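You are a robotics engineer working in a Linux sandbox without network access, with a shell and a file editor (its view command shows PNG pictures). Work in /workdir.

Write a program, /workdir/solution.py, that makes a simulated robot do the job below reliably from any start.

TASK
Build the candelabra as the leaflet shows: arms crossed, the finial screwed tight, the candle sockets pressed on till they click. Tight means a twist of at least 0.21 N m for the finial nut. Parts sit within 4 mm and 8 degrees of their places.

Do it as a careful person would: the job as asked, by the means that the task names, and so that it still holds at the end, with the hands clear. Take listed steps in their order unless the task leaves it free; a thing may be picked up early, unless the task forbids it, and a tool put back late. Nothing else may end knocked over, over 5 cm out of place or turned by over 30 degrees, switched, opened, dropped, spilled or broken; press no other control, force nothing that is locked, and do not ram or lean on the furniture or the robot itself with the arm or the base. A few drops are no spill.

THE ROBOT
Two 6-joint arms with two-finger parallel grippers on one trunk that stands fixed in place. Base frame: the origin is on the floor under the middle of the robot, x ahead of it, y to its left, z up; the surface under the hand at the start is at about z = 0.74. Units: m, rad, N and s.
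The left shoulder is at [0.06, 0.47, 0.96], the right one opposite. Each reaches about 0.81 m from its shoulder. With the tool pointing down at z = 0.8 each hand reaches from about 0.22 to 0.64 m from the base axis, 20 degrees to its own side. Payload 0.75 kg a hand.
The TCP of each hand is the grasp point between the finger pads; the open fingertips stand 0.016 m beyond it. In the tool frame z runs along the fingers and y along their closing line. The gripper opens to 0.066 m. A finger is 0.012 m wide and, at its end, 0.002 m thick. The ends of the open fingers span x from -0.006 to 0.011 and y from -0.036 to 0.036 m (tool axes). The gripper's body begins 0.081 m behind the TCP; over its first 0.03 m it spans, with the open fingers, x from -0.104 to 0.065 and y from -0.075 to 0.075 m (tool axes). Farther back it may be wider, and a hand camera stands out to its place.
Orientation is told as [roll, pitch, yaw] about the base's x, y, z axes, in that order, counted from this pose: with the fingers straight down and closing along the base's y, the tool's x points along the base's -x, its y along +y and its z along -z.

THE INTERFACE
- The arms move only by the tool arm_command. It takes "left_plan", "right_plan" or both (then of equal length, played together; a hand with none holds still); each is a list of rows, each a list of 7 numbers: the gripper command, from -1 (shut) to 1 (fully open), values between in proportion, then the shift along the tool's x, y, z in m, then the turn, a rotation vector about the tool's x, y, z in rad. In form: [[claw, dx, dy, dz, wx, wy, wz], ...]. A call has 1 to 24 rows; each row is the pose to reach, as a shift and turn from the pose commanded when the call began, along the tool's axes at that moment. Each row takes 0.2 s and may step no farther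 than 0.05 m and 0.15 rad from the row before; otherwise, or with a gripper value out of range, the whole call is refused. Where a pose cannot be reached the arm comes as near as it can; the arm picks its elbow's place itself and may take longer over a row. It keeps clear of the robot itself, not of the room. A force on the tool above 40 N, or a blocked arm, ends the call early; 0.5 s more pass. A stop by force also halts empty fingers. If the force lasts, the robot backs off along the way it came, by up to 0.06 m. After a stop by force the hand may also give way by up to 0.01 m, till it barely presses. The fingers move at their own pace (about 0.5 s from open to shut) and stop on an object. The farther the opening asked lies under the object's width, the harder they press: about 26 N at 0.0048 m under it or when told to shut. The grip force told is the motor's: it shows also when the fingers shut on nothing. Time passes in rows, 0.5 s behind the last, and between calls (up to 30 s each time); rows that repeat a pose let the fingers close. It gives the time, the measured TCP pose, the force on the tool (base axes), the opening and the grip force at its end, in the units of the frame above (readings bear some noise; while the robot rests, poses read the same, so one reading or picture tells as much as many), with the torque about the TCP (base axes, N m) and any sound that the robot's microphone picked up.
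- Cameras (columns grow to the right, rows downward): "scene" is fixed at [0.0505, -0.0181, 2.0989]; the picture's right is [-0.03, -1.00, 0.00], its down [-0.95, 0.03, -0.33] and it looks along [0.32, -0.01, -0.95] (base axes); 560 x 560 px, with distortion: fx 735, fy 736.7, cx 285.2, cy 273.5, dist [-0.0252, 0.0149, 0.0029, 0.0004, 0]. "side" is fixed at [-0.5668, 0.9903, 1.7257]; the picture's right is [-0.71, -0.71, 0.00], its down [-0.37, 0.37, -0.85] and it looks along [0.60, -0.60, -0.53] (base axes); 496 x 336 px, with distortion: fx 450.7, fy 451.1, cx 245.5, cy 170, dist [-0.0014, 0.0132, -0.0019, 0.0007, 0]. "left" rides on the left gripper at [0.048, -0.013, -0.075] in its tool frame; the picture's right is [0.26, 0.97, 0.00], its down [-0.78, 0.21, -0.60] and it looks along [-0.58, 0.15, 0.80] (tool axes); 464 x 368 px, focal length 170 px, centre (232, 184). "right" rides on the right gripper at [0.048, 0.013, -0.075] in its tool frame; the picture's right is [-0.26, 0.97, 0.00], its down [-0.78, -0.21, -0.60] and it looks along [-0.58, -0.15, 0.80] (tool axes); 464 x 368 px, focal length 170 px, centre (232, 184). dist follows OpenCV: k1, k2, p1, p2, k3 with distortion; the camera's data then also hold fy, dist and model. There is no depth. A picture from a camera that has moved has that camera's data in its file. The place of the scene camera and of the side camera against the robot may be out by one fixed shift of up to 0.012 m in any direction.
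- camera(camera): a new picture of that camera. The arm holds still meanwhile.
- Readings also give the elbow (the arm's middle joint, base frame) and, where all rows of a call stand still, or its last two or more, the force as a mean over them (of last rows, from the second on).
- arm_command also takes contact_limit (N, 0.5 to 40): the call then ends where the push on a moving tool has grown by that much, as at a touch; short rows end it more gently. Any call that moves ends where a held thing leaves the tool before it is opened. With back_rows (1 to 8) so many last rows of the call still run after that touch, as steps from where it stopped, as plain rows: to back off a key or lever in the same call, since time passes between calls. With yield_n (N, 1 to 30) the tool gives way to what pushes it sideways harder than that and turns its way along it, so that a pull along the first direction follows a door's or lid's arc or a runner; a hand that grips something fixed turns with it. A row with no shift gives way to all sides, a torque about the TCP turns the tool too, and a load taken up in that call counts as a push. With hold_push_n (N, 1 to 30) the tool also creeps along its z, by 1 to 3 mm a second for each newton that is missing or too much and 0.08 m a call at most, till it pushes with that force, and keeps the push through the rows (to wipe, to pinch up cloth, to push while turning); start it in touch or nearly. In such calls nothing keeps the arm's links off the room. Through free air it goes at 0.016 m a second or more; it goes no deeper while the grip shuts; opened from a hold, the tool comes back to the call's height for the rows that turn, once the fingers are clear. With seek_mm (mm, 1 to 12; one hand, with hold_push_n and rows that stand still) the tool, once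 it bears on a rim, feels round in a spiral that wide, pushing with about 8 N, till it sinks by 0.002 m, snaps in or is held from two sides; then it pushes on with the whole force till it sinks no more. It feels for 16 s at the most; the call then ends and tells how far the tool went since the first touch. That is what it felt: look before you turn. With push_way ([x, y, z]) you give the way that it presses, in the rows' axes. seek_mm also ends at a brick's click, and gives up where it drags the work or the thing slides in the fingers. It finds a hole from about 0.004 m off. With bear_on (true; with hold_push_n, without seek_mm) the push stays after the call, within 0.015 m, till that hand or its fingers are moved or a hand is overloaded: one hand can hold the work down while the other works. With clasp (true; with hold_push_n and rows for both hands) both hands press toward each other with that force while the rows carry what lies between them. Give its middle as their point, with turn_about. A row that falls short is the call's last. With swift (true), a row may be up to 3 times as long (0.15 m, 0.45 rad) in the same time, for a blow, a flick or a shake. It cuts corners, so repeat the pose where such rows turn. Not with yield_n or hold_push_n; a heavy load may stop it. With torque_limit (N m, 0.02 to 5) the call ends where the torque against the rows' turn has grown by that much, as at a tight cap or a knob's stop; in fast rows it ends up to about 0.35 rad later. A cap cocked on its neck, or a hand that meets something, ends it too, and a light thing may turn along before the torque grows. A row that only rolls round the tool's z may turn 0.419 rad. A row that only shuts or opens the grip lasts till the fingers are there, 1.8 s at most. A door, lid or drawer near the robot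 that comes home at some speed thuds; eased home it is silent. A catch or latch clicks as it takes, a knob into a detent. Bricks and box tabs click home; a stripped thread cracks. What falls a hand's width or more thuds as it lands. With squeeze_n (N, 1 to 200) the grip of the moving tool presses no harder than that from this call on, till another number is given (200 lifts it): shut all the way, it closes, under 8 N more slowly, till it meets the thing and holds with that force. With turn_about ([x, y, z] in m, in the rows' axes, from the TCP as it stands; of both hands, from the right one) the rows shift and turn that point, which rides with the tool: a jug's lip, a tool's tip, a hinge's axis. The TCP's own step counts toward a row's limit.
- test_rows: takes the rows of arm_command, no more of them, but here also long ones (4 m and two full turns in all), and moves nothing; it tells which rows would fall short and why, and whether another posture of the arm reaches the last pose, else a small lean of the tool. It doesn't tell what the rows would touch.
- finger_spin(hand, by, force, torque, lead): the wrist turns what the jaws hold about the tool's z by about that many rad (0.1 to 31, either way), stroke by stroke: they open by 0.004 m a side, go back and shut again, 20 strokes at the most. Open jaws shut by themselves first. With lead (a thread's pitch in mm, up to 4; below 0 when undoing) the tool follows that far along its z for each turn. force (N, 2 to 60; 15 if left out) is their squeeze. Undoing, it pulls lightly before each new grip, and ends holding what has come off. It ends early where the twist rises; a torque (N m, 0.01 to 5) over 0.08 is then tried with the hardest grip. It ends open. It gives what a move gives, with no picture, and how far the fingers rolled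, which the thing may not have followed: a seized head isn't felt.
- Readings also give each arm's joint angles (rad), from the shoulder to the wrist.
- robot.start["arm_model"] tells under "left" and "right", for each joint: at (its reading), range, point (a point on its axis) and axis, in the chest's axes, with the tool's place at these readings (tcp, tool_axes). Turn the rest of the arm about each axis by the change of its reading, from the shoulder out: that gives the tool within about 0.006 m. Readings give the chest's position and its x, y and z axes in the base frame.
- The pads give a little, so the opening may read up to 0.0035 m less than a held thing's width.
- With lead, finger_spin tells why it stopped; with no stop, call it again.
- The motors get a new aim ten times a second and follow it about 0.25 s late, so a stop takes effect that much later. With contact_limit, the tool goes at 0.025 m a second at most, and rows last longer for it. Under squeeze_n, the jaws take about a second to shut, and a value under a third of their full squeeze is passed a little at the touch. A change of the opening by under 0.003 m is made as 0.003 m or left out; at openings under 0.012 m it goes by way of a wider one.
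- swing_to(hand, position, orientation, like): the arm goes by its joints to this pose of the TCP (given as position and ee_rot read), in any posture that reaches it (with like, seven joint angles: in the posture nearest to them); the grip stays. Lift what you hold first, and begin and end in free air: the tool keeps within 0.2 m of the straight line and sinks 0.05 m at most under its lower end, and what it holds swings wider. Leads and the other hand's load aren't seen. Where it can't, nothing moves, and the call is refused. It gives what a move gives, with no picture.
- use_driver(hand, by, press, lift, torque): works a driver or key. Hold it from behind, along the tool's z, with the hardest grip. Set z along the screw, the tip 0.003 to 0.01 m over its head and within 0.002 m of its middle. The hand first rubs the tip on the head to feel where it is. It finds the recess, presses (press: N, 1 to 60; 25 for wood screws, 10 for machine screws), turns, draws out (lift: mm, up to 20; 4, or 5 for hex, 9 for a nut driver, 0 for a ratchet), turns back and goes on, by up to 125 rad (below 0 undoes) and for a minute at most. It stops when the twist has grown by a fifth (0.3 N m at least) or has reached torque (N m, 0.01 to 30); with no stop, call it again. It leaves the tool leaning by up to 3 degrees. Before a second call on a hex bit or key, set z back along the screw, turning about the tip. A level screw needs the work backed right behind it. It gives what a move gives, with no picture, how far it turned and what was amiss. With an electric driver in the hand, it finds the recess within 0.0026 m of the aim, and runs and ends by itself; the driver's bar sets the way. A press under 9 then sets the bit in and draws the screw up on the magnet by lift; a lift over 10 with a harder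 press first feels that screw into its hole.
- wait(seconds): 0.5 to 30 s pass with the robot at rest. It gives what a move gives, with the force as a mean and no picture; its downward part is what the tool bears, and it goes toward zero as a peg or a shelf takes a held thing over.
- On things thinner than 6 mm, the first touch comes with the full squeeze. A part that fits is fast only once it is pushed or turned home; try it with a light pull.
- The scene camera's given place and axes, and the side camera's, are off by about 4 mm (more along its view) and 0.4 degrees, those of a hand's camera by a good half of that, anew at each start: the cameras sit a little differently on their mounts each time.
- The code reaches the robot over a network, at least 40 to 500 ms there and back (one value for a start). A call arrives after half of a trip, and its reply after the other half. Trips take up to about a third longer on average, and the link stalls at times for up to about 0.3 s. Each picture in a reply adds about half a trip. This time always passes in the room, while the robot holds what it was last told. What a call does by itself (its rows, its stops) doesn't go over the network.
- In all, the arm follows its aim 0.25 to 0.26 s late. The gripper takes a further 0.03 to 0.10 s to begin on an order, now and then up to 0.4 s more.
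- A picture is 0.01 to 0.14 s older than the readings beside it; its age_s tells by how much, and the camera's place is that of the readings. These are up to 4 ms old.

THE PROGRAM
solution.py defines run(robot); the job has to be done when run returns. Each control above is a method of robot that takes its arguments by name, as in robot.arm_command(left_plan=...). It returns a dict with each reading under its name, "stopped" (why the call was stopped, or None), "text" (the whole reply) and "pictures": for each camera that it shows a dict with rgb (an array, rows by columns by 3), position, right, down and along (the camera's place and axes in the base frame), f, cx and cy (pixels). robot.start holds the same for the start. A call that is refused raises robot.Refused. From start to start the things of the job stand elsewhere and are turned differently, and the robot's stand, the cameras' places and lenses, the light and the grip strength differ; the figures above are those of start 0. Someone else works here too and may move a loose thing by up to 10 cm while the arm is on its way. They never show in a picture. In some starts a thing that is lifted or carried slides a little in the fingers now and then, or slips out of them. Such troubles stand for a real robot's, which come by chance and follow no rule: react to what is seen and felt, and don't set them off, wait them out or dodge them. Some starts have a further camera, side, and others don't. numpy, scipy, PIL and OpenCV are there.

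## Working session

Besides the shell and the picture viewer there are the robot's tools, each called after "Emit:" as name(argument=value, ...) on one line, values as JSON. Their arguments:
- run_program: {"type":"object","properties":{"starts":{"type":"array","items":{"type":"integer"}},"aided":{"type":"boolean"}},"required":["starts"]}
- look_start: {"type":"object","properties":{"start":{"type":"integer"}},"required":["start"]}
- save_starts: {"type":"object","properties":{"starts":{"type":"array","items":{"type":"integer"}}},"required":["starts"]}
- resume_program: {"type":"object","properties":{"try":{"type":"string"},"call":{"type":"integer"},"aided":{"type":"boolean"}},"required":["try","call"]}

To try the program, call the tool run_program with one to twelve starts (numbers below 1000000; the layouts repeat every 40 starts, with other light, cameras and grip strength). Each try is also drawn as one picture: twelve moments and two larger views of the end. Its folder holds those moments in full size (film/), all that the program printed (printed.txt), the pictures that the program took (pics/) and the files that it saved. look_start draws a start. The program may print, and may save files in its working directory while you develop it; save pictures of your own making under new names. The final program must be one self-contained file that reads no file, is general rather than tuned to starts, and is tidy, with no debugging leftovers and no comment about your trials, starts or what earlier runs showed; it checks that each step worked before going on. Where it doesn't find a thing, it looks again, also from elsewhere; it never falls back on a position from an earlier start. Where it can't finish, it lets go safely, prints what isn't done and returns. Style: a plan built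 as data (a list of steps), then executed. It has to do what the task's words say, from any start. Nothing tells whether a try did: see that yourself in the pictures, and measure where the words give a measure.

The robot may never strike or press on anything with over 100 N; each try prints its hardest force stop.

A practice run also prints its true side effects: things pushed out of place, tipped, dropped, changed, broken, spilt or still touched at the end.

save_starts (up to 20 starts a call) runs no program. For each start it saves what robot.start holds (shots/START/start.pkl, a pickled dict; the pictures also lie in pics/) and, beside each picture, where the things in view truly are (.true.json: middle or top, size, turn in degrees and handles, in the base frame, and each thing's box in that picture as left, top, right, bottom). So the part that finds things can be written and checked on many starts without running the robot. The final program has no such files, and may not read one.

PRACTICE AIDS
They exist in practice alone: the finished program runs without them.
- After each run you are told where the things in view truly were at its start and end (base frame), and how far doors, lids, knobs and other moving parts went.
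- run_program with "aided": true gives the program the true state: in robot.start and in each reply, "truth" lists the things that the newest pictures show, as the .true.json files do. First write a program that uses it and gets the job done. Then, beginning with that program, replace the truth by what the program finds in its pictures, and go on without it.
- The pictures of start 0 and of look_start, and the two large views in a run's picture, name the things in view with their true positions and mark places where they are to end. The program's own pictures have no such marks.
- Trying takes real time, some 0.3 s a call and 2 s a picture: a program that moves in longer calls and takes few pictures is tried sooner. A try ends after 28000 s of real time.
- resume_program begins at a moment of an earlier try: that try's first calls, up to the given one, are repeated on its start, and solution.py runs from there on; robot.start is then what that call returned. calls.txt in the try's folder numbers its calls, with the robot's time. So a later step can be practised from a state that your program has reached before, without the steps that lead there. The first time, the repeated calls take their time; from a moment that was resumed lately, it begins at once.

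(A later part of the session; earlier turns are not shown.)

View /workdir/runs/004_start0/film.png

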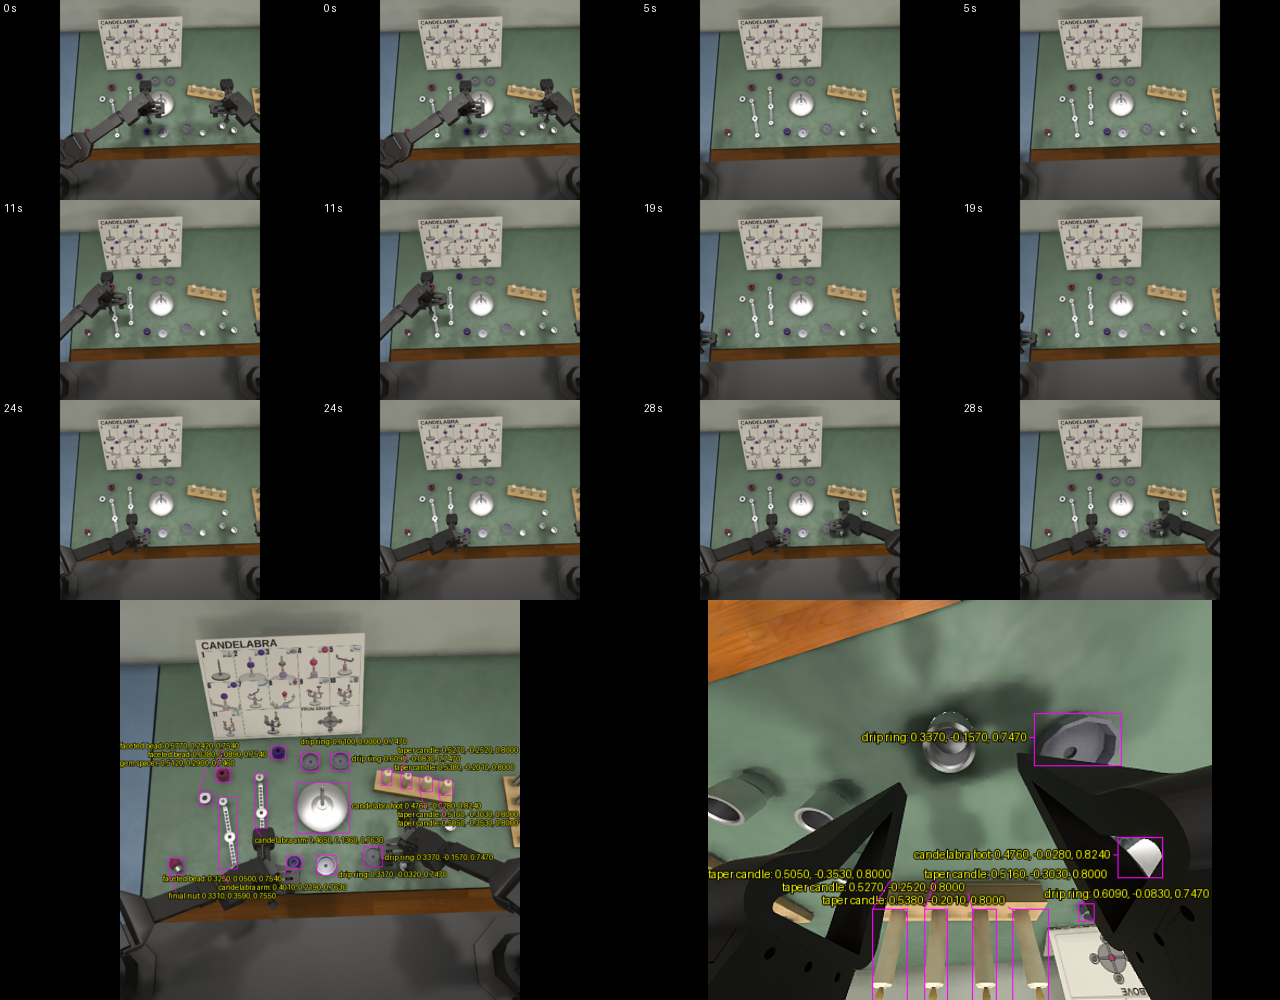

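```bash
cd /workdir; cat > mos.py <<'E'
import sys,cv2,numpy as np
def mosaic(ims,cols,scale=1,out='v/m.png',labels=None):
    ims=[cv2.resize(i,None,fx=scale,fy=scale,interpolation=cv2.INTER_CUBIC) if scale!=1 else i.copy() for i in ims]
    h=max(i.shape[0] for i in ims);w=max(i.shape[1] for i in ims)
    rows=(len(ims)+cols-1)//cols
    M=np.zeros((h*rows,w*cols,3),np.uint8)
    for k,i in enumerate(ims):
        if i.ndim==2: i=cv2.cvtColor(i,cv2.COLOR_GRAY2BGR)
        if labels: cv2.putText(i,str(labels[k]),(4,14),0,0.45,(0,255,255),1,cv2.LINE_AA)
        M[k//cols*h:k//cols*h+i.shape[0],k%cols*w:k%cols*w+i.shape[1]]=i
    cv2.imwrite(out,M)
if __name__=='__main__':
    fs=sys.argv[3:]
    mosaic([cv2.imread(f) for f in fs],int(sys.argv[1]),float(sys.argv[2]),labels=[f.split('/')[-1][:-4] for f in fs])
E
P=runs/004_start0/pics; python3 mos.py 2 1.8 $P/007_left.png $P/011_left.png $P/018_left.png $P/022_right.png
```

```text
(no output)
```

View /workdir/v/m.png

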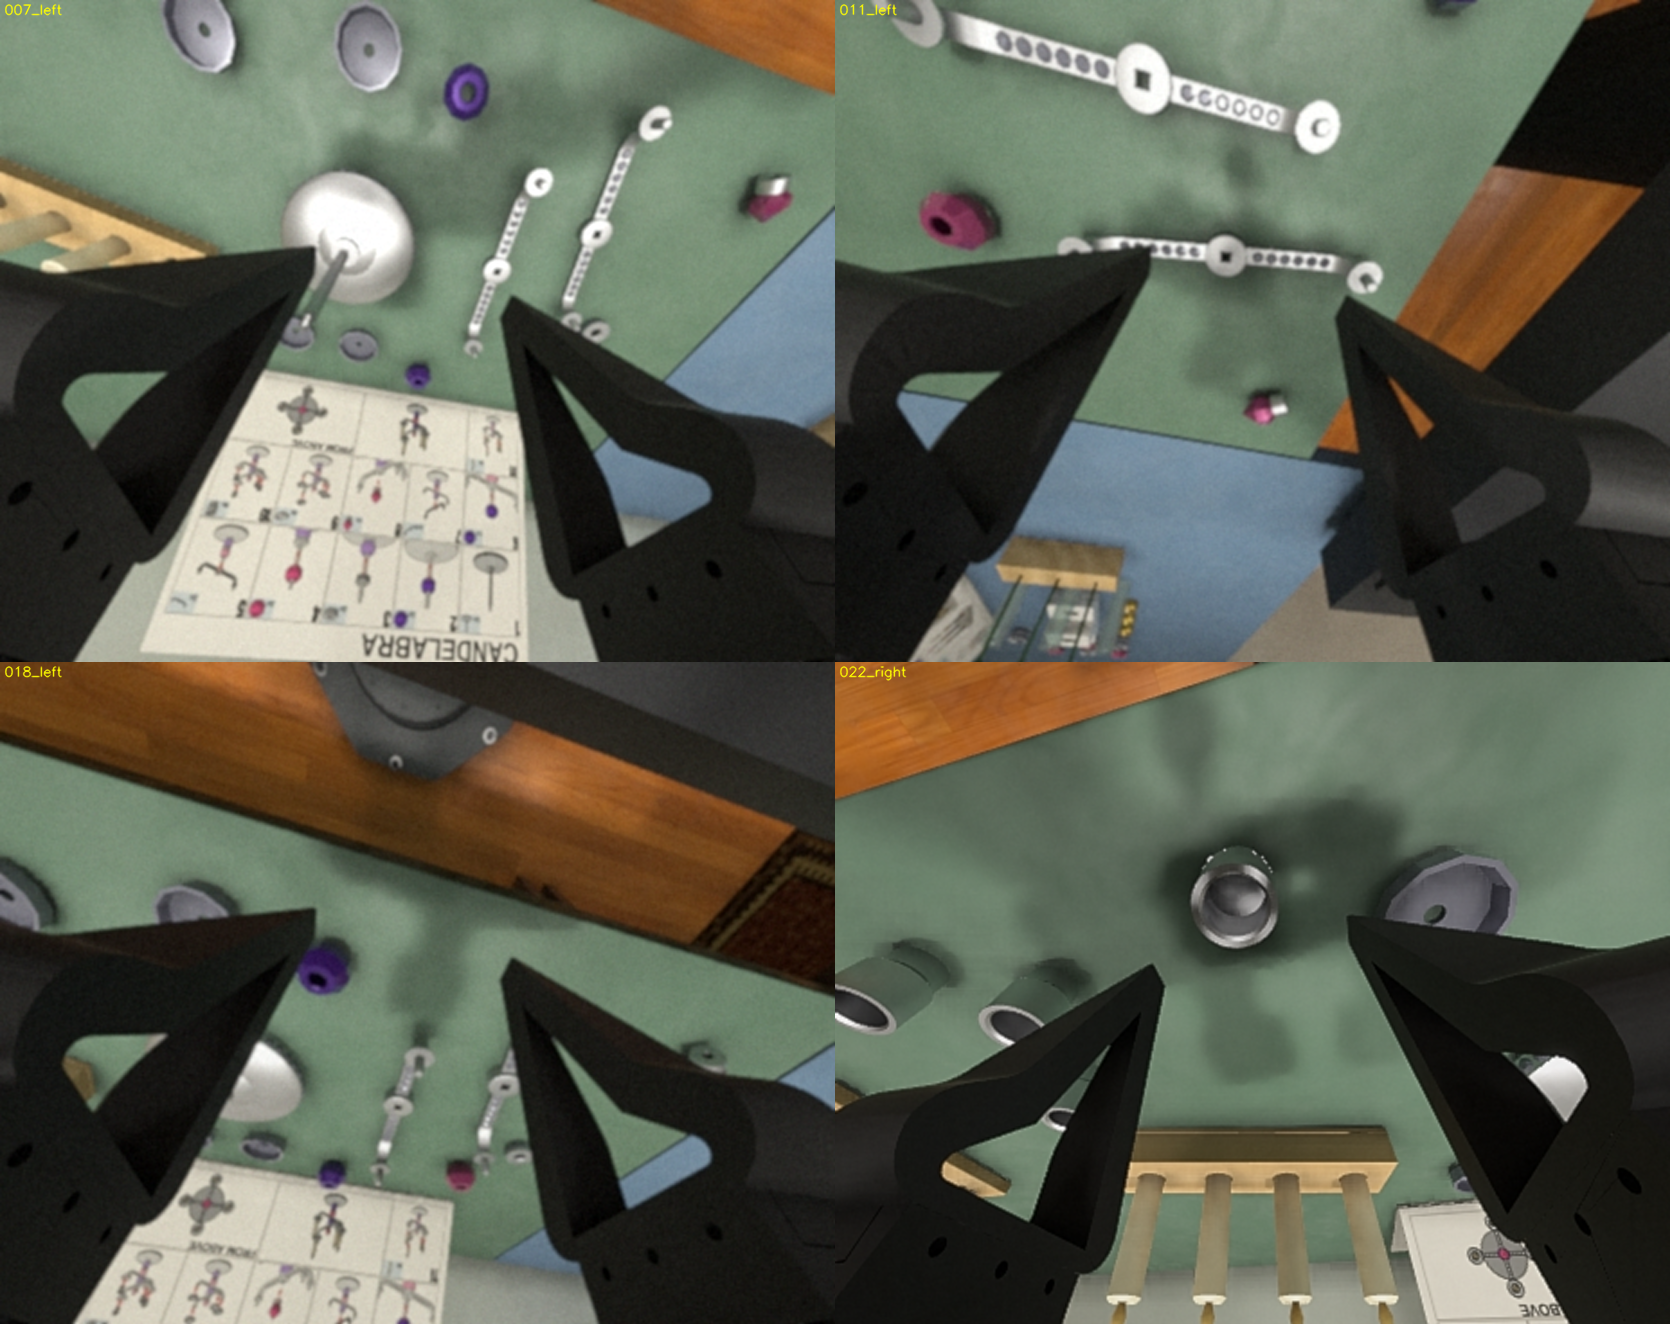

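```bash
cd /workdir; cat > truecam.py <<'E'
import json,pickle,numpy as np
from scipy.spatial.transform import Rotation as Rot
from scipy.optimize import least_squares
def ring(r,z,n=24):
    a=np.arange(n)*2*np.pi/n
    return np.c_[r*np.cos(a),r*np.sin(a),np.full(n,z)]
def cloud(t):
    n=t['name'];c=np.array(t['centre'],float)
    if n=='faceted bead': P=np.vstack([ring(.0185,0),ring(.017,.007),ring(.017,-.007),ring(.011,.014),ring(.011,-.014)])
    elif n=='gem spacer': P=np.vstack([ring(.015,.0065),ring(.015,-.0065)])
    elif n=='drip ring': P=np.vstack([ring(.026,.007),ring(.024,-.007)])
    elif n=='candelabra arm':
        P=np.vstack([ring(.011,.012)+[.095,0,0],ring(.011,.012)-[.095,0,0],ring(.0145,-.0235),ring(.003,.0235)+[.095,0,0],ring(.003,.0235)-[.095,0,0]])
    elif n=='candelabra foot': P=np.vstack([ring(.07,-.0845,48),ring(.07,-.078,48),ring(.004,.0845)])
    elif n=='taper candle': P=np.vstack([ring(.01,-.04),ring(.01,.043),[[0,0,.0545]]])
    else: return None
    return Rot.from_euler('z',t['yaw'],degrees=True).apply(P)+c
def campose(p):
    return np.array(p['position'],float),np.array([p['right'],p['down'],p['along']],float).T
def solve(p,things):
    c0,R0=campose(p)
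    U,_,V=np.linalg.svd(R0);R0=U@V
    H,W=p['rgb'].shape[:2]
    ts=[(cloud(t),np.array(t['box'],float)) for t in things if cloud(t) is not None]
    dark=p['rgb'].max(2)<45
    def ok(b):
        l,t,r,bo=b.astype(int)
        if l<2 or t<2 or r>W-3 or bo>H-3: return False
        return dark[max(t-2,0):bo+3,max(l-2,0):r+3].mean()<0.06
    ts=[x for x in ts if ok(x[1])]
    if len(ts)<4: return None
    def res(x):
        R=Rot.from_rotvec(x[3:]).as_matrix()@R0;c=c0+x[:3]
        o=[]
        for P,b in ts:
            q=(P-c)@R;u=q[:,:2]/q[:,2:]*p['f']+[p['cx'],p['cy']]
            o+=list(np.r_[u.min(0),u.max(0)]-b-[0,0,1,1])
        return np.array(o)
    r=least_squares(res,np.zeros(6),x_scale=[.01]*3+[.03]*3)
    r=least_squares(res,r.x,loss='cauchy',f_scale=0.7,x_scale=[.01]*3+[.03]*3)
    return r.x,np.median(abs(r.fun)),len(ts),R0,c0
if __name__=='__main__':
    np.set_printoptions(precision=1,suppress=True,linewidth=200)
    for h in ['left','right']:
      for i in range(40):
        s=pickle.load(open(f'shots/{i}/start.pkl','rb'))
        p=s['pictures'][h];th=json.load(open(f'shots/{i}/pics/000_{h}.true.json'))['things']
        o=solve(p,th)
        if o is None: continue
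        x,e,n,R0,c0=o
        tcp=np.array(s[h+'_position']);dt=x[:3]+Rot.from_rotvec(x[3:]).apply(tcp-c0)-(tcp-c0)
        w=s[h+'_joint angles'][0]*(-1 if h=='left' else 1)
        Rz=Rot.from_euler('z',-w)
        print(h,i,'dcam',Rz.apply(x[:3])*1000,'dtcp',Rz.apply(dt)*1000,'drot',np.degrees(Rz.apply(x[3:])),round(e,2),n,p['f'])
E
python3 truecam.py
```

```text
Traceback (most recent call last):
  File "/workdir/truecam.py", line 48, in <module>
    o=solve(p,th)
  File "/workdir/truecam.py", line 24, in solve
    ts=[(cloud(t),np.array(t['box'],float)) for t in things if cloud(t) is not None]
                           ~^^^^^^^
KeyError: 'box'
```

```bash
cd /workdir; sed -i "s/if cloud(t) is not None\]/if cloud(t) is not None and 'box' in t]/" truecam.py; python3 truecam.py
```

```text
left 0 dcam [ 5.  -7.8  2. ] dtcp [ 5.9 -9.5  1.2] drot [-1.2 -0.5 -0.2] 0.38 6 169.6
left 1 dcam [-4.3  3.5  3.1] dtcp [-5.3  0.4  1.1] drot [-2.8 -0.5  2.3] 0.5 7 169.6
left 3 dcam [-1.1  4.6 -3.6] dtcp [ 0.2  6.6 -2.1] drot [ 1.8  0.4 -2.1] 0.57 6 169.6
left 4 dcam [-5.  -4.9  4.1] dtcp [-5.  -7.2  2.8] drot [-2.3 -1.8  2.9] 0.34 6 169.6
left 5 dcam [-0.2 11.7  4. ] dtcp [-4.2  6.1  0.3] drot [-4.3  2.2  1.2] 0.45 8 169.6
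left 7 dcam [0.5 2.3 2. ] dtcp [-3.3  0.2 -0. ] drot [-2.2  1.   3.3] 0.42 6 169.6
left 8 dcam [5.4 9.  1.5] dtcp [ 0.6  8.2 -0. ] drot [-1.2  1.9  2.8] 0.44 7 169.6
left 9 dcam [-1.4  3.3  3.4] dtcp [-0.9  1.9  2.6] drot [-1.1 -0.4  0.1] 0.4 7 169.6
left 10 dcam [-3.6  6.6  0.7] dtcp [-4.7  4.7 -0.6] drot [-1.2  1.3 -0.8] 0.5 7 169.6
left 11 dcam [-0.8  6.6 -0.2] dtcp [-5.   9.4  0.6] drot [1.9 2.5 1.2] 0.63 8 169.6
left 12 dcam [-2.9  4.8 -0.7] dtcp [-4.   2.4 -2.3] drot [-1.8  0.9 -0.1] 0.54 7 169.6
left 13 dcam [-2.7 -8.5 -3.4] dtcp [ 1.  -8.4 -2.4] drot [ 0.3 -2.3 -0.8] 0.39 7 169.6
left 14 dcam [  4.5 -11.4  -9.4] dtcp [  3.3 -10.   -8.9] drot [1.  0.7 0.4] 0.59 7 169.6
left 15 dcam [6.4 2.7 1. ] dtcp [ 5.2  0.2 -0.6] drot [-1.7  1.6 -1.1] 0.54 5 169.6
left 16 dcam [-3.6  5.7  2.3] dtcp [-4.2  1.6 -0.1] drot [-3.3 -0.4  1.6] 0.47 6 169.6
left 17 dcam [-7.1  4.1  3.1] dtcp [-8.8  0.8  0.9] drot [-2.6  0.8  0.9] 0.3 5 169.6
left 18 dcam [  7.5   6.  -11.1] dtcp [ 5.5  8.2 -9.9] drot [1.7 1.3 0.4] 0.63 6 169.6
left 19 dcam [ 1.8  8.5 -2.3] dtcp [ 1.3  9.8 -1.6] drot [ 1.2  0.9 -0.8] 0.37 6 169.6
left 20 dcam [ 6.2 10.  -2.5] dtcp [ 4.1 10.6 -3.2] drot [ 0.9  1.9 -0.9] 0.6 5 169.6
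left 21 dcam [3.1 3.4 0.7] dtcp [ 0.   2.2 -0.7] drot [-1.6  0.7  2.8] 0.56 13 169.6
left 22 dcam [ 6.  -4.5 -9.2] dtcp [ 2.5  1.6 -6.1] drot [4.  0.7 3.1] 0.59 5 169.6
left 23 dcam [ 2.6  3.7 -2.4] dtcp [-3.   7.9 -0.8] drot [2.7 2.9 2.3] 0.58 7 169.6
left 24 dcam [2.  8.  6.1] dtcp [-0.1  2.6  2.7] drot [-4.6  0.1  2.6] 0.34 8 169.6
left 25 dcam [-4.1  6.7  2.8] dtcp [-2.8  4.5  1.8] drot [-0.6  1.6 -4.5] 0.49 9 169.6
left 26 dcam [-1.3 14.1 -0.9] dtcp [-4.7 13.2 -2.1] drot [-0.6  2.9 -0.6] 0.22 4 169.6
left 27 dcam [-5.3  9.6 -1.9] dtcp [-5.1  5.  -4.4] drot [-3.   0.6 -1.4] 0.35 6 169.6
left 28 dcam [ -0.2  -6.8 -11.7] dtcp [ -2.7  -4.7 -10.8] drot [1.5 1.5 0.7] 0.63 4 169.6
left 29 dcam [ 2.4 -0.6 -3.3] dtcp [ 2.5  0.1 -2.8] drot [ 0.5 -0.3  0.4] 0.52 8 169.6
left 30 dcam [ 0.2 -0.8 -2.2] dtcp [-0.8  2.  -1. ] drot [ 2.2  0.8 -0. ] 0.43 8 169.6
left 31 dcam [9.5 5.2 1. ] dtcp [ 7.3  1.6 -1.5] drot [-2.8  1.3  0.6] 0.53 6 169.6
left 32 dcam [ 15.9 -13.9  -5.1] dtcp [ 18.5 -12.1  -3.5] drot [ 1.9 -0.3 -2.6] 0.33 6 169.6
left 33 dcam [-0.9  4.5 -1.5] dtcp [-2.   4.9 -1.5] drot [-0.  -0.1  1.6] 0.42 5 169.6
left 34 dcam [ -3.9  -5.9 -10.1] dtcp [-2.1 -3.7 -8.3] drot [ 1.6 -1.5  0.1] 0.4 5 169.6
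left 35 dcam [-1.8  2.8 -6.4] dtcp [ 0.1  7.  -3.2] drot [ 3.8 -0.  -2.2] 0.56 7 169.6
left 36 dcam [ 4.3 -4.3  0.7] dtcp [ 4.2 -4.7  0.5] drot [-0.7 -0.2  0.7] 0.47 4 169.6
left 37 dcam [-2.4  0.9  2. ] dtcp [-2.2 -1.9  0.5] drot [-1.6  0.9 -1.9] 0.41 9 169.6
left 38 dcam [-1.   1.2  0.6] dtcp [0.2 1.3 0.8] drot [ 0.3 -0.3 -1. ] 0.57 7 169.6
left 39 dcam [6.8 2.9 0.8] dtcp [ 3.8 -0.6 -1.8] drot [-2.9  1.7  1.1] 0.47 6 169.6
right 0 dcam [-2.  12.8 -4.9] dtcp [-1.7 10.5 -3.6] drot [-2.2  0.3  1. ] 0.34 4 169.6
right 1 dcam [-2.   1.4  0.2] dtcp [-2.2  2.7 -0.5] drot [ 1.1 -0.  -0.4] 0.24 5 169.6
right 2 dcam [1.7 3.3 7.7] dtcp [1.6 6.8 5.8] drot [ 3.9 -1.7 -3.6] 0.39 8 169.6
right 3 dcam [-0.1 -3.9 -2.5] dtcp [-0.1 -1.6 -3.7] drot [ 1.7 -0.   0. ] 0.39 6 169.6
right 4 dcam [11.3 14.3 12.5] dtcp [ 8.   9.6 12.6] drot [-5.4  3.9  3.7] 0.27 5 169.6
right 5 dcam [-0.8 -4.4  0.2] dtcp [-2.3 -2.3 -1.3] drot [1.6 1.4 0.3] 0.34 9 169.6
right 6 dcam [7.5 9.9 7.8] dtcp [6.8 6.9 8.3] drot [-5.3  2.2  5.2] 0.23 4 169.6
right 7 dcam [ 1.  -9.1 -6.5] dtcp [ 2.4 -6.4 -7.4] drot [0.4 1.5 4.9] 0.35 5 169.6
right 9 dcam [-8.1  0.8  6.1] dtcp [-3.7  9.5  2.7] drot [ 6.  -2.3  1.9] 0.33 7 169.6
right 10 dcam [ 4.  -0.5 -4.5] dtcp [ 6.8 -3.  -2. ] drot [-3.5  0.2  4.2] 0.36 6 169.6
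right 11 dcam [ 2.2 -1.3 -3.6] dtcp [-0.8 -1.4 -4.2] drot [ 0.1  1.6 -1.1] 0.38 6 169.6
right 12 dcam [ 0.6 -7.4 -0.5] dtcp [ 1.6 -3.6 -2.3] drot [2.3 0.3 2. ] 0.42 9 169.6
right 13 dcam [ 8.  -2.4 -4. ] dtcp [ 3.6 -3.3 -5. ] drot [ 0.3  1.8 -2.9] 0.43 9 169.6
right 14 dcam [ 3.7  2.4 -4.6] dtcp [ 2.7 -1.7 -2. ] drot [-3.1  0.3 -0.6] 0.36 9 169.6
right 15 dcam [9.3 2.8 4.5] dtcp [8.  0.6 5.1] drot [-2.9  2.3  2.8] 0.36 6 169.6
right 16 dcam [13.7  9.4  3.6] dtcp [9.  8.4 1.7] drot [ 1.3  2.  -4.2] 0.33 4 169.6
right 17 dcam [12.6 -7.9  0. ] dtcp [11.  -9.9  0.1] drot [-3.5  3.   4.3] 0.41 4 169.6
right 18 dcam [-1.5  5.6  5.5] dtcp [0.6 6.8 6.3] drot [-2.2  0.1  5.4] 0.23 6 169.6
right 19 dcam [ 6.9  9.7 -3.2] dtcp [ 6.2  3.5 -0.5] drot [-5.7  1.5  2. ] 0.26 4 169.6
right 20 dcam [ 7.5 -1.9  1.6] dtcp [ 8.  -1.3  1.3] drot [ 0.7 -1.6 -2. ] 0.44 9 169.6
right 21 dcam [-1.3 -0.4 -1.8] dtcp [ 1.   2.5 -2.9] drot [ 2.  -1.4  0.5] 0.47 8 169.6
right 22 dcam [-3.1 -1.2  6.6] dtcp [-4.2  0.8  5.2] drot [1.5 1.  0.2] 0.29 6 169.6
right 23 dcam [-2.   0.6 -0.6] dtcp [ 1.5  1.4 -0.1] drot [ 0.2 -1.9  1.3] 0.25 7 169.6
right 24 dcam [ 16.6 -10.3   1.5] dtcp [10.8 -7.4 -1.7] drot [ 2.8  3.  -2.3] 0.45 8 169.6
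right 25 dcam [ 1.2 -2.9 -9.3] dtcp [ 1.2 -3.5 -8.9] drot [-0.8  0.8  1.3] 0.15 6 169.6
right 26 dcam [-2.6  0.1 -1. ] dtcp [-1.9 -1.7  0.1] drot [-0.6 -1.3 -1.6] 0.18 6 169.6
right 27 dcam [ 5.1 -6.1 -0. ] dtcp [ 2.2 -5.6 -1.4] drot [ 0.9  1.6 -1.1] 0.41 5 169.6
right 29 dcam [-0.9  1.  -4.6] dtcp [-1.8  0.8 -4.8] drot [ 0.8 -0.9 -2.8] 0.27 6 169.6
right 30 dcam [ 4.8 -7.  -1. ] dtcp [ 2.5 -4.7 -2.8] drot [ 1.8  1.5 -0.4] 0.29 5 169.6
right 31 dcam [ 1.8  5.5 -9. ] dtcp [ 6.1  2.6 -5.6] drot [-2.9 -2.4  1.6] 0.3 6 169.6
right 32 dcam [ 1.2 -4.6  3.7] dtcp [-5.4 -2.1  0.9] drot [ 2.8  2.4 -4.4] 0.38 8 169.6
right 33 dcam [ 2.8 -8.3  7.1] dtcp [-1.1 -4.   3.7] drot [ 3.2  2.8 -0. ] 0.32 4 169.6
right 34 dcam [ 5.2 -5.7  4.7] dtcp [ 1.4 -1.5  1.3] drot [ 4.   1.8 -2.3] 0.46 7 169.6
right 35 dcam [ 0.4 -2.4  5.2] dtcp [0.9 2.2 2.6] drot [ 3.3 -0.1  0.5] 0.47 11 169.6
right 36 dcam [-1.5  3.3 -4.2] dtcp [ 2.5  3.4 -3.6] drot [-0.5 -0.8  3.6] 0.4 10 169.6
right 37 dcam [-3.9 -7.4  2.6] dtcp [-3.6 -6.1  1.8] drot [0.9 0.3 0.9] 0.32 7 169.6
right 38 dcam [-0.9 -4.  -6.2] dtcp [-3.3 -3.4 -7.4] drot [0.2 2.2 0.9] 0.36 6 169.6
right 39 dcam [0.4 2.5 0.1] dtcp [-1.8  4.  -1.4] drot [ 1.9 -0.2 -3.1] 0.62 8 169.6
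```

```bash
cd /workdir
cat > kin.py <<'E'
import numpy as np
from scipy.spatial.transform import Rotation as Rot
R0=np.diag([-1.,1,-1])
def rot(e): return Rot.from_euler('xyz',e).as_matrix()@R0
def euler(R): return Rot.from_matrix(R@R0).as_euler('xyz')
def rv(w): return Rot.from_rotvec(w).as_matrix()
def logr(R): return Rot.from_matrix(R).as_rotvec()
J=[0,1,3,4,5,6]
class Kin:
    def __init__(s,m):
        s.at=np.array(m['at'])[J];s.pt=np.array(m['point'])[J]+[0,0,.96];s.ax=np.array(m['axis'])[J]
        s.ax/=np.linalg.norm(s.ax,axis=1)[:,None]
        s.tcp=np.array(m['tcp'])+[0,0,.96];U,_,V=np.linalg.svd(np.array(m['tool_axes']).T);s.R=U@V
        s.range=np.array(m['range'])[J]
    def fk(s,q,full=False):
        R=np.eye(3);t=np.zeros(3);P=[];A=[]
        for i in range(6):
            P.append(R@s.pt[i]+t);A.append(R@s.ax[i])
            Ri=rv(s.ax[i]*(q[i]-s.at[i]))
            t=R@(s.pt[i]-Ri@s.pt[i])+t;R=R@Ri
        if full: return R@s.tcp+t,R@s.R,np.array(P),np.array(A)
        return R@s.tcp+t,R@s.R
    def ik(s,p,R,q):
        q=np.array(q,float)
        for _ in range(60):
            a,Ra,P,A=s.fk(q,True)
            e=np.r_[p-a,logr(R@Ra.T)*.2]
            if np.linalg.norm(e)<1e-6: return q,True
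            Jm=np.vstack([np.cross(A,a-P).T,A.T*.2])
            d=np.linalg.solve(Jm.T@Jm+1e-6*np.eye(6),Jm.T@e)
            q=np.clip(q+d*min(1,.3/abs(d).max()),s.range[:,0],s.range[:,1])
        return q,False
E
cat > exp1.py <<'E'
import pickle
def run(robot):
    st=robot.start;log=[dict(r=st)]
    rng=np.random.default_rng(1)
    for h,sg in(('left',1),('right',-1)):
        r=robot.swing_to(hand=h,position=[.25,.45*sg,1.05],orientation=[0,0,0]);print(r['text'])
    log.append(dict(r=robot.camera(camera='scene')))
    for h,sg in(('left',1),('right',-1)):
        K=Kin(st['arm_model'][h])
        cur=[np.array([.25,.45*sg,1.05]),rot([0,0,0])]
        q=K.ik(*cur,K.at)[0]
        def go(p,R,claw=1):
            nonlocal q
            p0,Ra=cur
            d=Ra.T@(np.array(p)-p0); w=logr(Ra.T@R)
            n=int(max(1,np.ceil(np.linalg.norm(d)/0.04),np.ceil(np.linalg.norm(w)/0.13)))
            if n>24: return None
            qq=q;qs=[]
            for i in range(n):
                qq,ok=K.ik(p0+Ra@d*(i+1)/n,Ra@rv(w*(i+1)/n),qq);qs.append(qq)
                if not ok or qq[2]<.55 or qq[4]<.25: return None
            rows=[[claw,*(d*(i+1)/n),*(w*(i+1)/n)] for i in range(n)]
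            r=robot.arm_command(**{h+'_plan':[[float(x) for x in q] for q in rows]})
            cur[:]=np.array(p),R;q=qq
            log.append(dict(h=h,cmd=(np.array(p),R),qs=qs,r=r))
            if r['stopped']: print(r['text'])
            return r
        k=0
        while k<45:
            p=np.array([rng.uniform(.28,.55),sg*rng.uniform(.0,.38),rng.uniform(.93,1.0)])
            az=np.arctan2(p[1]-sg*.47,p[0]-.06)
            ta=az+rng.uniform(-.9,.9);tl=rng.choice([0,rng.uniform(0,.6)])
            if np.hypot(p[0]-.476,p[1]+.028)<.15: p[2]=max(p[2],.96)
            R=rv(np.array([np.sin(ta),-np.cos(ta),0])*tl)@rot([0,0,az+rng.uniform(-1,1)*rng.choice([.5,1.8])])
            if go(p,R) is None: continue
            k+=1
            log.append(dict(h=h,pic=1,r=robot.camera(camera=h)))
            if k%5==0:
                d=rng.normal(size=3);d/=np.linalg.norm(d)
                for j in (1,2,3,4,5,6,5,4,3,2,1,0): go(p+d*.0015*j,R)
                log.append(dict(h=h,wait=1,r=robot.wait(seconds=2)))
        robot.swing_to(hand=h,position=[.25,.45*sg,1.05],orientation=[0,0,0])
    pickle.dump(log,open('log.pkl','wb'))
E
cat kin.py exp1.py > solution.py
```

```text
(no output)
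```

Emit:
run_program(starts=[0], aided=true)

```text
start 0: the program ran to its end; ended at 486 s after 419 calls; force stops 0; side effects: none; picture: runs/005_start0/film.png
truly, at the start (base frame, m): candelabra foot middle [0.476, -0.028, 0.824], turned 102.0 degrees; faceted bead middle [0.638, 0.089, 0.754], turned 77.0 degrees; gem spacer middle [0.512, 0.29, 0.746], turned 156.0 degrees; faceted bead middle [0.577, 0.242, 0.754], turned 170.0 degrees; candelabra arm middle [0.465, 0.136, 0.763], turned 2.0 degrees; faceted bead middle [0.325, 0.05, 0.754], turned 138.0 degrees; candelabra arm middle [0.401, 0.219, 0.763], turned 10.0 degrees; drip ring middle [0.337, -0.157, 0.747], turned -95.0 degrees; taper candle middle [0.538, -0.201, 0.8], turned -102.0 degrees; drip ring middle [0.609, -0.083, 0.747], turned -5.0 degrees; taper candle middle [0.527, -0.252, 0.8], turned -102.0 degrees; drip ring middle [0.317, -0.032, 0.747], turned 162.0 degrees; taper candle middle [0.516, -0.303, 0.8], turned -102.0 degrees; drip ring middle [0.61, 0.0, 0.747], turned 157.0 degrees; taper candle middle [0.505, -0.353, 0.8], turned -102.0 degrees; finial nut middle [0.331, 0.359, 0.755], turned -145.0 degrees
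truly, at the end (base frame, m): candelabra foot middle [0.476, -0.028, 0.824], turned 102.0 degrees; faceted bead middle [0.638, 0.089, 0.754], turned 77.0 degrees; gem spacer middle [0.512, 0.29, 0.746], turned 156.0 degrees; faceted bead middle [0.577, 0.242, 0.754], turned 170.0 degrees; candelabra arm middle [0.465, 0.136, 0.763], turned 2.0 degrees; faceted bead middle [0.325, 0.05, 0.754], turned 138.0 degrees; candelabra arm middle [0.401, 0.219, 0.763], turned 10.0 degrees; drip ring middle [0.337, -0.157, 0.747], turned -95.0 degrees; taper candle middle [0.538, -0.201, 0.8], turned -102.0 degrees; drip ring middle [0.609, -0.083, 0.747], turned -5.0 degrees; taper candle middle [0.527, -0.252, 0.8], turned -102.0 degrees; drip ring middle [0.317, -0.032, 0.747], turned 162.0 degrees; taper candle middle [0.516, -0.303, 0.8], turned -102.0 degrees; drip ring middle [0.61, 0.0, 0.747], turned 157.0 degrees; taper candle middle [0.505, -0.353, 0.8], turned -102.0 degrees; finial nut middle [0.331, 0.359, 0.755], turned -145.0 degrees
time: 2.2
left_position: [0.2505, 0.4499, 1.048]
left_ee_rot: [0.004, 0.014, -0.002]
left_ft_force: [1.8, -0.3, 1.0]
left_wrist_torque: [0.06, 0.08, 0.0]
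left_gripper_width: 0.066
left_gripper_force: 0.0
left_joint angles: [0.106, -0.548, 0.0, 2.117, -0.002, 1.588, 0.105]
left_elbow: [-0.045, 0.4811, 1.2471]
right_position: [0.3459, -0.2998, 0.993]
right_ee_rot: [-0.005, 0.01, 0.002]
right_ft_force: [1.0, 0.0, 0.9]
right_wrist_torque: [-0.01, 0.05, 0.01]
right_gripper_width: 0.066
right_gripper_force: 0.0
right_joint angles: [0.536, -0.052, 0.0, 1.859, 0.002, 1.347, 0.532]
right_elbow: [0.097, -0.448, 1.2629]
chest position: [0.0001, -0.0, 0.96]
chest axes: [[1.0, 0.0001, 0.0], [-0.0001, 1.0, 0.0], [0.0, 0.0, 1.0]]
time: 3.7
left_position: [0.2503, 0.4499, 1.0476]
left_ee_rot: [0.004, 0.014, -0.002]
left_ft_force: [1.6, -0.8, 0.9]
left_wrist_torque: [0.02, 0.09, 0.0]
left_gripper_width: 0.066
left_gripper_force: 0.0
left_joint angles: [0.106, -0.548, 0.0, 2.119, -0.002, 1.587, 0.105]
left_elbow: [-0.045, 0.4811, 1.2471]
right_position: [0.2515, -0.4492, 1.0477]
right_ee_rot: [0.0, 0.009, 0.003]
right_ft_force: [1.6, 0.8, 0.0]
right_wrist_torque: [-0.03, -0.1, -0.01]
right_gripper_width: 0.066
right_gripper_force: 0.0
right_joint angles: [0.108, -0.548, 0.0, 2.117, 0.002, 1.581, 0.105]
right_elbow: [-0.0451, -0.481, 1.2471]
chest position: [0.0001, -0.0, 0.96]
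chest axes: [[1.0, -0.0001, 0.0], [0.0001, 1.0, 0.0], [0.0, 0.0, 1.0]]
```

```bash
cd /workdir; cat > an1.py <<'E'
import pickle,sys
from kin import *
np.set_printoptions(precision=1,suppress=True,linewidth=200)
log=pickle.load(open(sys.argv[1]+'/log.pkl','rb'))
st=log[0]['r']
for h in ['left']:
    K=Kin(st['arm_model'][h])
    n=0;E=[]
    for e in log:
        if e.get('h')!=h: continue
        r=e['r'];q=np.array(r[h+'_joint angles'])[J]
        p,R=K.fk(q)
        E.append(np.r_[(p-r[h+'_position'])*1000,logr(R@rot(r[h+'_ee_rot']).T)*1000])
        if 'cmd' in e:
            n+=1
            if n<36:
                last=e['qs'][-1]-(e['qs'][-2] if len(e['qs'])>1 else prev)
                print(len(e['qs']),'dq',(q-e['qs'][-1])*1000,'last',last*1000,'dp',(np.array(r[h+'_position'])-e['cmd'][0])*1000,'F',np.array(r[h+'_ft_force']))
            prev=e['qs'][-1]
        elif n<36: print('   ',(q-prev)*1000,'wait' if 'wait' in e else 'pic')
    print(np.mean(E,0),np.std(E,0))
E
python3 an1.py runs/005_start0
```

```text
6 dq [-11.9   7.6  14.2   7.6   1.1 -10.3] last [ 26.1 109.5 -62.8 -35.5 -60.8  54.1] dp [-3.9  4.7 -6.8] F [-2.9  1.4  0.3]Traceback (most recent call last):
  File "/workdir/an1.py", line 11, in <module>
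    r=e['r'];q=np.array(r[h+'_joint angles'])[J]
                        ~^^^^^^^^^^^^^^^^^^^
KeyError: 'left_joint angles'
```

```bash
cd /workdir; sed -i "s/if e.get('h')!=h: continue/if e.get('h')!=h or 'pic' in e: continue/" an1.py; python3 an1.py runs/005_start0; python3 -c "
import pickle
log=pickle.load(open('runs/005_start0/log.pkl','rb'))
r=log[3]['r'];print(r.keys(),r['text'],r['truth'][:2])"
```

```text
6 dq [-11.9   7.6  14.2   7.6   1.1 -10.3] last [ 26.1 109.5 -62.8 -35.5 -60.8  54.1] dp [-3.9  4.7 -6.8] F [-2.9  1.4  0.3]
4 dq [-0.4  4.9 13.1  6.6 10.7 -0.3] last [ 84.7  32.8 -27.8 -16.5 -43.9  -5.7] dp [-5.1  4.4 -6.4] F [-1.7  1.6  0.3]
3 dq [ -2.    3.3  21.1  -6.4 -10.9   5.2] last [  8.1  32.8 -61.2  69.3  83.1 -71. ] dp [-1.8  4.4 -7.5] F [-2.2  1.9 -0.6]
9 dq [-5.5 21.  11.9  3.5  0.9 -1.4] last [   3.    -0.8  -21.2   -8.8   33.2 -111.2] dp [ -0.8   2.5 -12.1] F [-1.3  1.2 -1. ]
13 dq [ 0.2 15.8 -3.5 -2.4  5.4 -5.9] last [-42.6 -22.2  31.2   0.1  -9.1  81.3] dp [-0.1  0.4 -3.8] F [ 2.7 -1.2  0.5]
1 dq [-0.5 13.2 -1.5 -2.4  7.  -3.7] last [-4.3  2.5  0.  -0.  -2.6 -4.3] dp [-0.4  0.8 -3.3] F [ 1.8 -1.1  0.7]
1 dq [ 1.7 10.7 -1.5 -2.4  5.5  0.6] last [-4.2  2.6  0.  -0.  -2.6 -4.2] dp [-0.7 -0.3 -2.7] F [ 1.6 -1.2 -0.1]
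1 dq [ 3.   8.1 -0.5 -2.4  5.1  0.8] last [-4.2  2.6 -0.  -0.  -2.6 -4.2] dp [-0.8 -0.6 -2. ] F [ 2.  -0.9  0.4]
1 dq [ 3.2  5.5 -0.5 -2.4  5.7  0. ] last [-4.2  2.6 -0.  -0.  -2.6 -4.2] dp [-1.1 -0.  -1.7] F [-0.4 -1.2  1.6]
1 dq [ 2.4  2.8 -0.4 -2.4  3.2  1.2] last [-4.2  2.6 -0.1 -0.  -2.6 -4.2] dp [-0.9  0.  -1. ] F [0.1 0.3 2.1]
1 dq [-0.4  0.2  1.7 -2.4  1.8 -1.6] last [-4.2  2.6 -0.1 -0.  -2.5 -4.2] dp [-0.9  0.6 -0.9] F [ 0.6 -0.1  1.7]
1 dq [-4.6  2.8  1.6 -2.4 -0.8 -5.8] last [ 4.2 -2.6  0.1  0.   2.5  4.2] dp [-0.1  1.6 -1.8] F [1.6 0.  1. ]
1 dq [-6.8  5.5  3.5 -2.4 -1.3 -7. ] last [ 4.2 -2.6  0.1  0.   2.6  4.2] dp [ 0.3  2.2 -2.6] F [1.4 0.3 0.7]
1 dq [-6.   8.1  3.5 -2.4 -1.9 -6.2] last [ 4.2 -2.6  0.   0.   2.6  4.2] dp [-0.1  2.1 -3.5] F [ 0.9  0.7 -0.9]
1 dq [-3.3 10.7  3.5 -2.4 -1.5 -3.4] last [ 4.2 -2.6  0.   0.   2.6  4.2] dp [-0.6  1.3 -4.4] F [ 2.2 -0.5 -0.5]
1 dq [-5.5 13.2  3.5 -2.4 -2.  -3.7] last [ 4.2 -2.6 -0.   0.   2.6  4.2] dp [ 0.3  1.7 -5. ] F [ 1.4 -0.5 -0.4]
1 dq [-0.8 15.8  3.5 -2.4 -4.6 -0.9] last [ 4.3 -2.5 -0.   0.   2.6  4.3] dp [ 0.   0.7 -5.6] F [ 2.3 -0.6  0.1]
    [-0.8 15.8  5.5 -2.4 -4.6 -0.9] wait
9 dq [-0.3  1.6 22.9  4.8 -2.9 -1.2] last [  34.4  117.7 -190.   -22.4   42.6  -42.9] dp [-3.2  3.2 -9.6] F [-2.1  2.9 -1.2]
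8 dq [-1.1 31.3 -1.8 -5.7  0.5 -2.5] last [-53.5 -21.3  28.6  35.1  23.1  58.9] dp [  1.4   0.7 -13.2] F [ 2.9 -3.2 -0.5]
6 dq [  3.8  21.3  -1.8 -12.9  -0.6   3.3] last [ -87.6  -74.2  129.6  136.   -49.7 -115.2] dp [-0.4  0.5 -6.9] F [ 3.1 -0.3  0.7]
19 dq [-3.6  4.2 20.4  5.5 -5.7  1.8] last [ 22.8  38.9 -68.4 -34.8  26.6 -96.3] dp [-2.1  2.6 -7.6] F [-3.2  2.6 -1. ]
11 dq [ 1.2 24.1  6.2 -0.4 -5.7 -9.9] last [-15.6 -42.9  45.6   0.1  -2.7 103.2] dp [ -0.6  -0.4 -10.9] F [ 1.6 -2.8  0.3]
1 dq [-0.6 24.   7.3 -0.4 -5.7 -6.6] last [-0.3 -4.9  4.9 -0.   0.  -0.3] dp [ -0.5   0.2 -11. ] F [ 2.2 -2.   0.4]
1 dq [-0.3 21.9  5.5 -0.4 -5.7 -4.3] last [-0.3 -4.9  4.9 -0.   0.  -0.3] dp [-0.1 -0.1 -9.9] F [ 2.9 -2.3 -0.7]
1 dq [-0.  26.8  0.6  1.6 -5.8 -2.1] last [-0.3 -4.9  4.8 -0.   0.1 -0.3] dp [  0.7  -0.9 -10. ] F [ 2.9 -1.1  0.5]
1 dq [ 0.2 24.7  0.8  1.6 -3.9 -1.8] last [-0.3 -4.9  4.8 -0.   0.1 -0.3] dp [ 0.5 -1.1 -9.2] F [ 2.3 -1.7  0.4]
1 dq [ 0.5 26.6 -1.9  1.6 -3.  -1.6] last [-0.3 -4.9  4.8 -0.   0.1 -0.3] dp [ 1.1 -1.6 -8.7] F [ 2.8 -2.9  0.3]
1 dq [ 0.8 25.5 -2.7  1.6 -3.2 -1.3] last [-0.3 -4.9  4.8 -0.   0.1 -0.3] dp [ 0.9 -1.5 -8.7] F [ 1.9 -3.4  0.3]
1 dq [ 0.5 20.6  3.1  1.6 -3.  -1.6] last [ 0.3  4.9 -4.8  0.  -0.1  0.3] dp [-0.2 -0.4 -8.3] F [ 1.7 -2.3 -1. ]
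1 dq [ 0.2 15.7  7.8  1.6 -2.9 -1.8] last [ 0.3  4.9 -4.8  0.  -0.1  0.3] dp [-1.4  0.6 -8. ] F [ 0.8 -1.5 -0.8]
1 dq [-2.  10.8 12.6  1.6 -0.8 -2.1] last [ 0.3  4.9 -4.8  0.  -0.1  0.3] dp [-2.3  2.  -7.6] F [-0.2 -0.6 -1.7]
1 dq [-2.3  5.9 16.5  1.6 -0.7 -2.3] last [ 0.3  4.9 -4.8  0.  -0.1  0.3] dp [-3.3  2.9 -7.1] F [-0.8  0.2 -1.3]
1 dq [-2.6  1.  21.3  1.6 -0.7 -2.6] last [ 0.3  4.9 -4.9  0.  -0.   0.3] dp [-4.1  3.7 -6.5] F [-1.7  2.3 -0.7]
1 dq [-2.8  2.1 15.2  1.6 -0.7 -2.9] last [ 0.3  4.9 -4.9  0.  -0.   0.3] dp [-3.2  3.  -5.3] F [-2.3  1.5 -1.1]
    [-2.8  3.1 13.2  1.6 -0.7 -2.9] wait
5 dq [2.9 9.9 6.4 1.7 0.3 1.3] last [-68.3  54.5 -77.   -0.   22.6 -14.9] dp [-1.7 -0.6 -6.7] F [-3.3  1.  -1.4]
[ 0.1  0.   0.  -0.   0.   0.2] [0.2 0.2 0.4 1.  1.1 1. ]
dict_keys(['stopped', 'text', 'taken', 'truth', 'pictures']) taken [{'name': 'candelabra foot', 'centre': [0.476, -0.028, 0.824], 'size': [0.14, 0.14, 0.169], 'yaw': 102.0, 'tilt': 0, 'foot_top_z': [0.74, 0.909]}, {'name': 'faceted bead', 'centre': [0.638, 0.089, 0.754], 'size': [0.038, 0.036, 0.028], 'yaw': 77.0, 'tilt': 0, 'foot_top_z': [0.74, 0.768]}]
```

```bash
cd /workdir; P=runs/005_start0/pics; ls $P/*right.png | wc -l; python3 mos.py 4 1 $(ls $P/*left.png | sed -n '2~7p' | head -6) $(ls $P/*right.png | sed -n '2~7p'| head -6)
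```

```text
46
```

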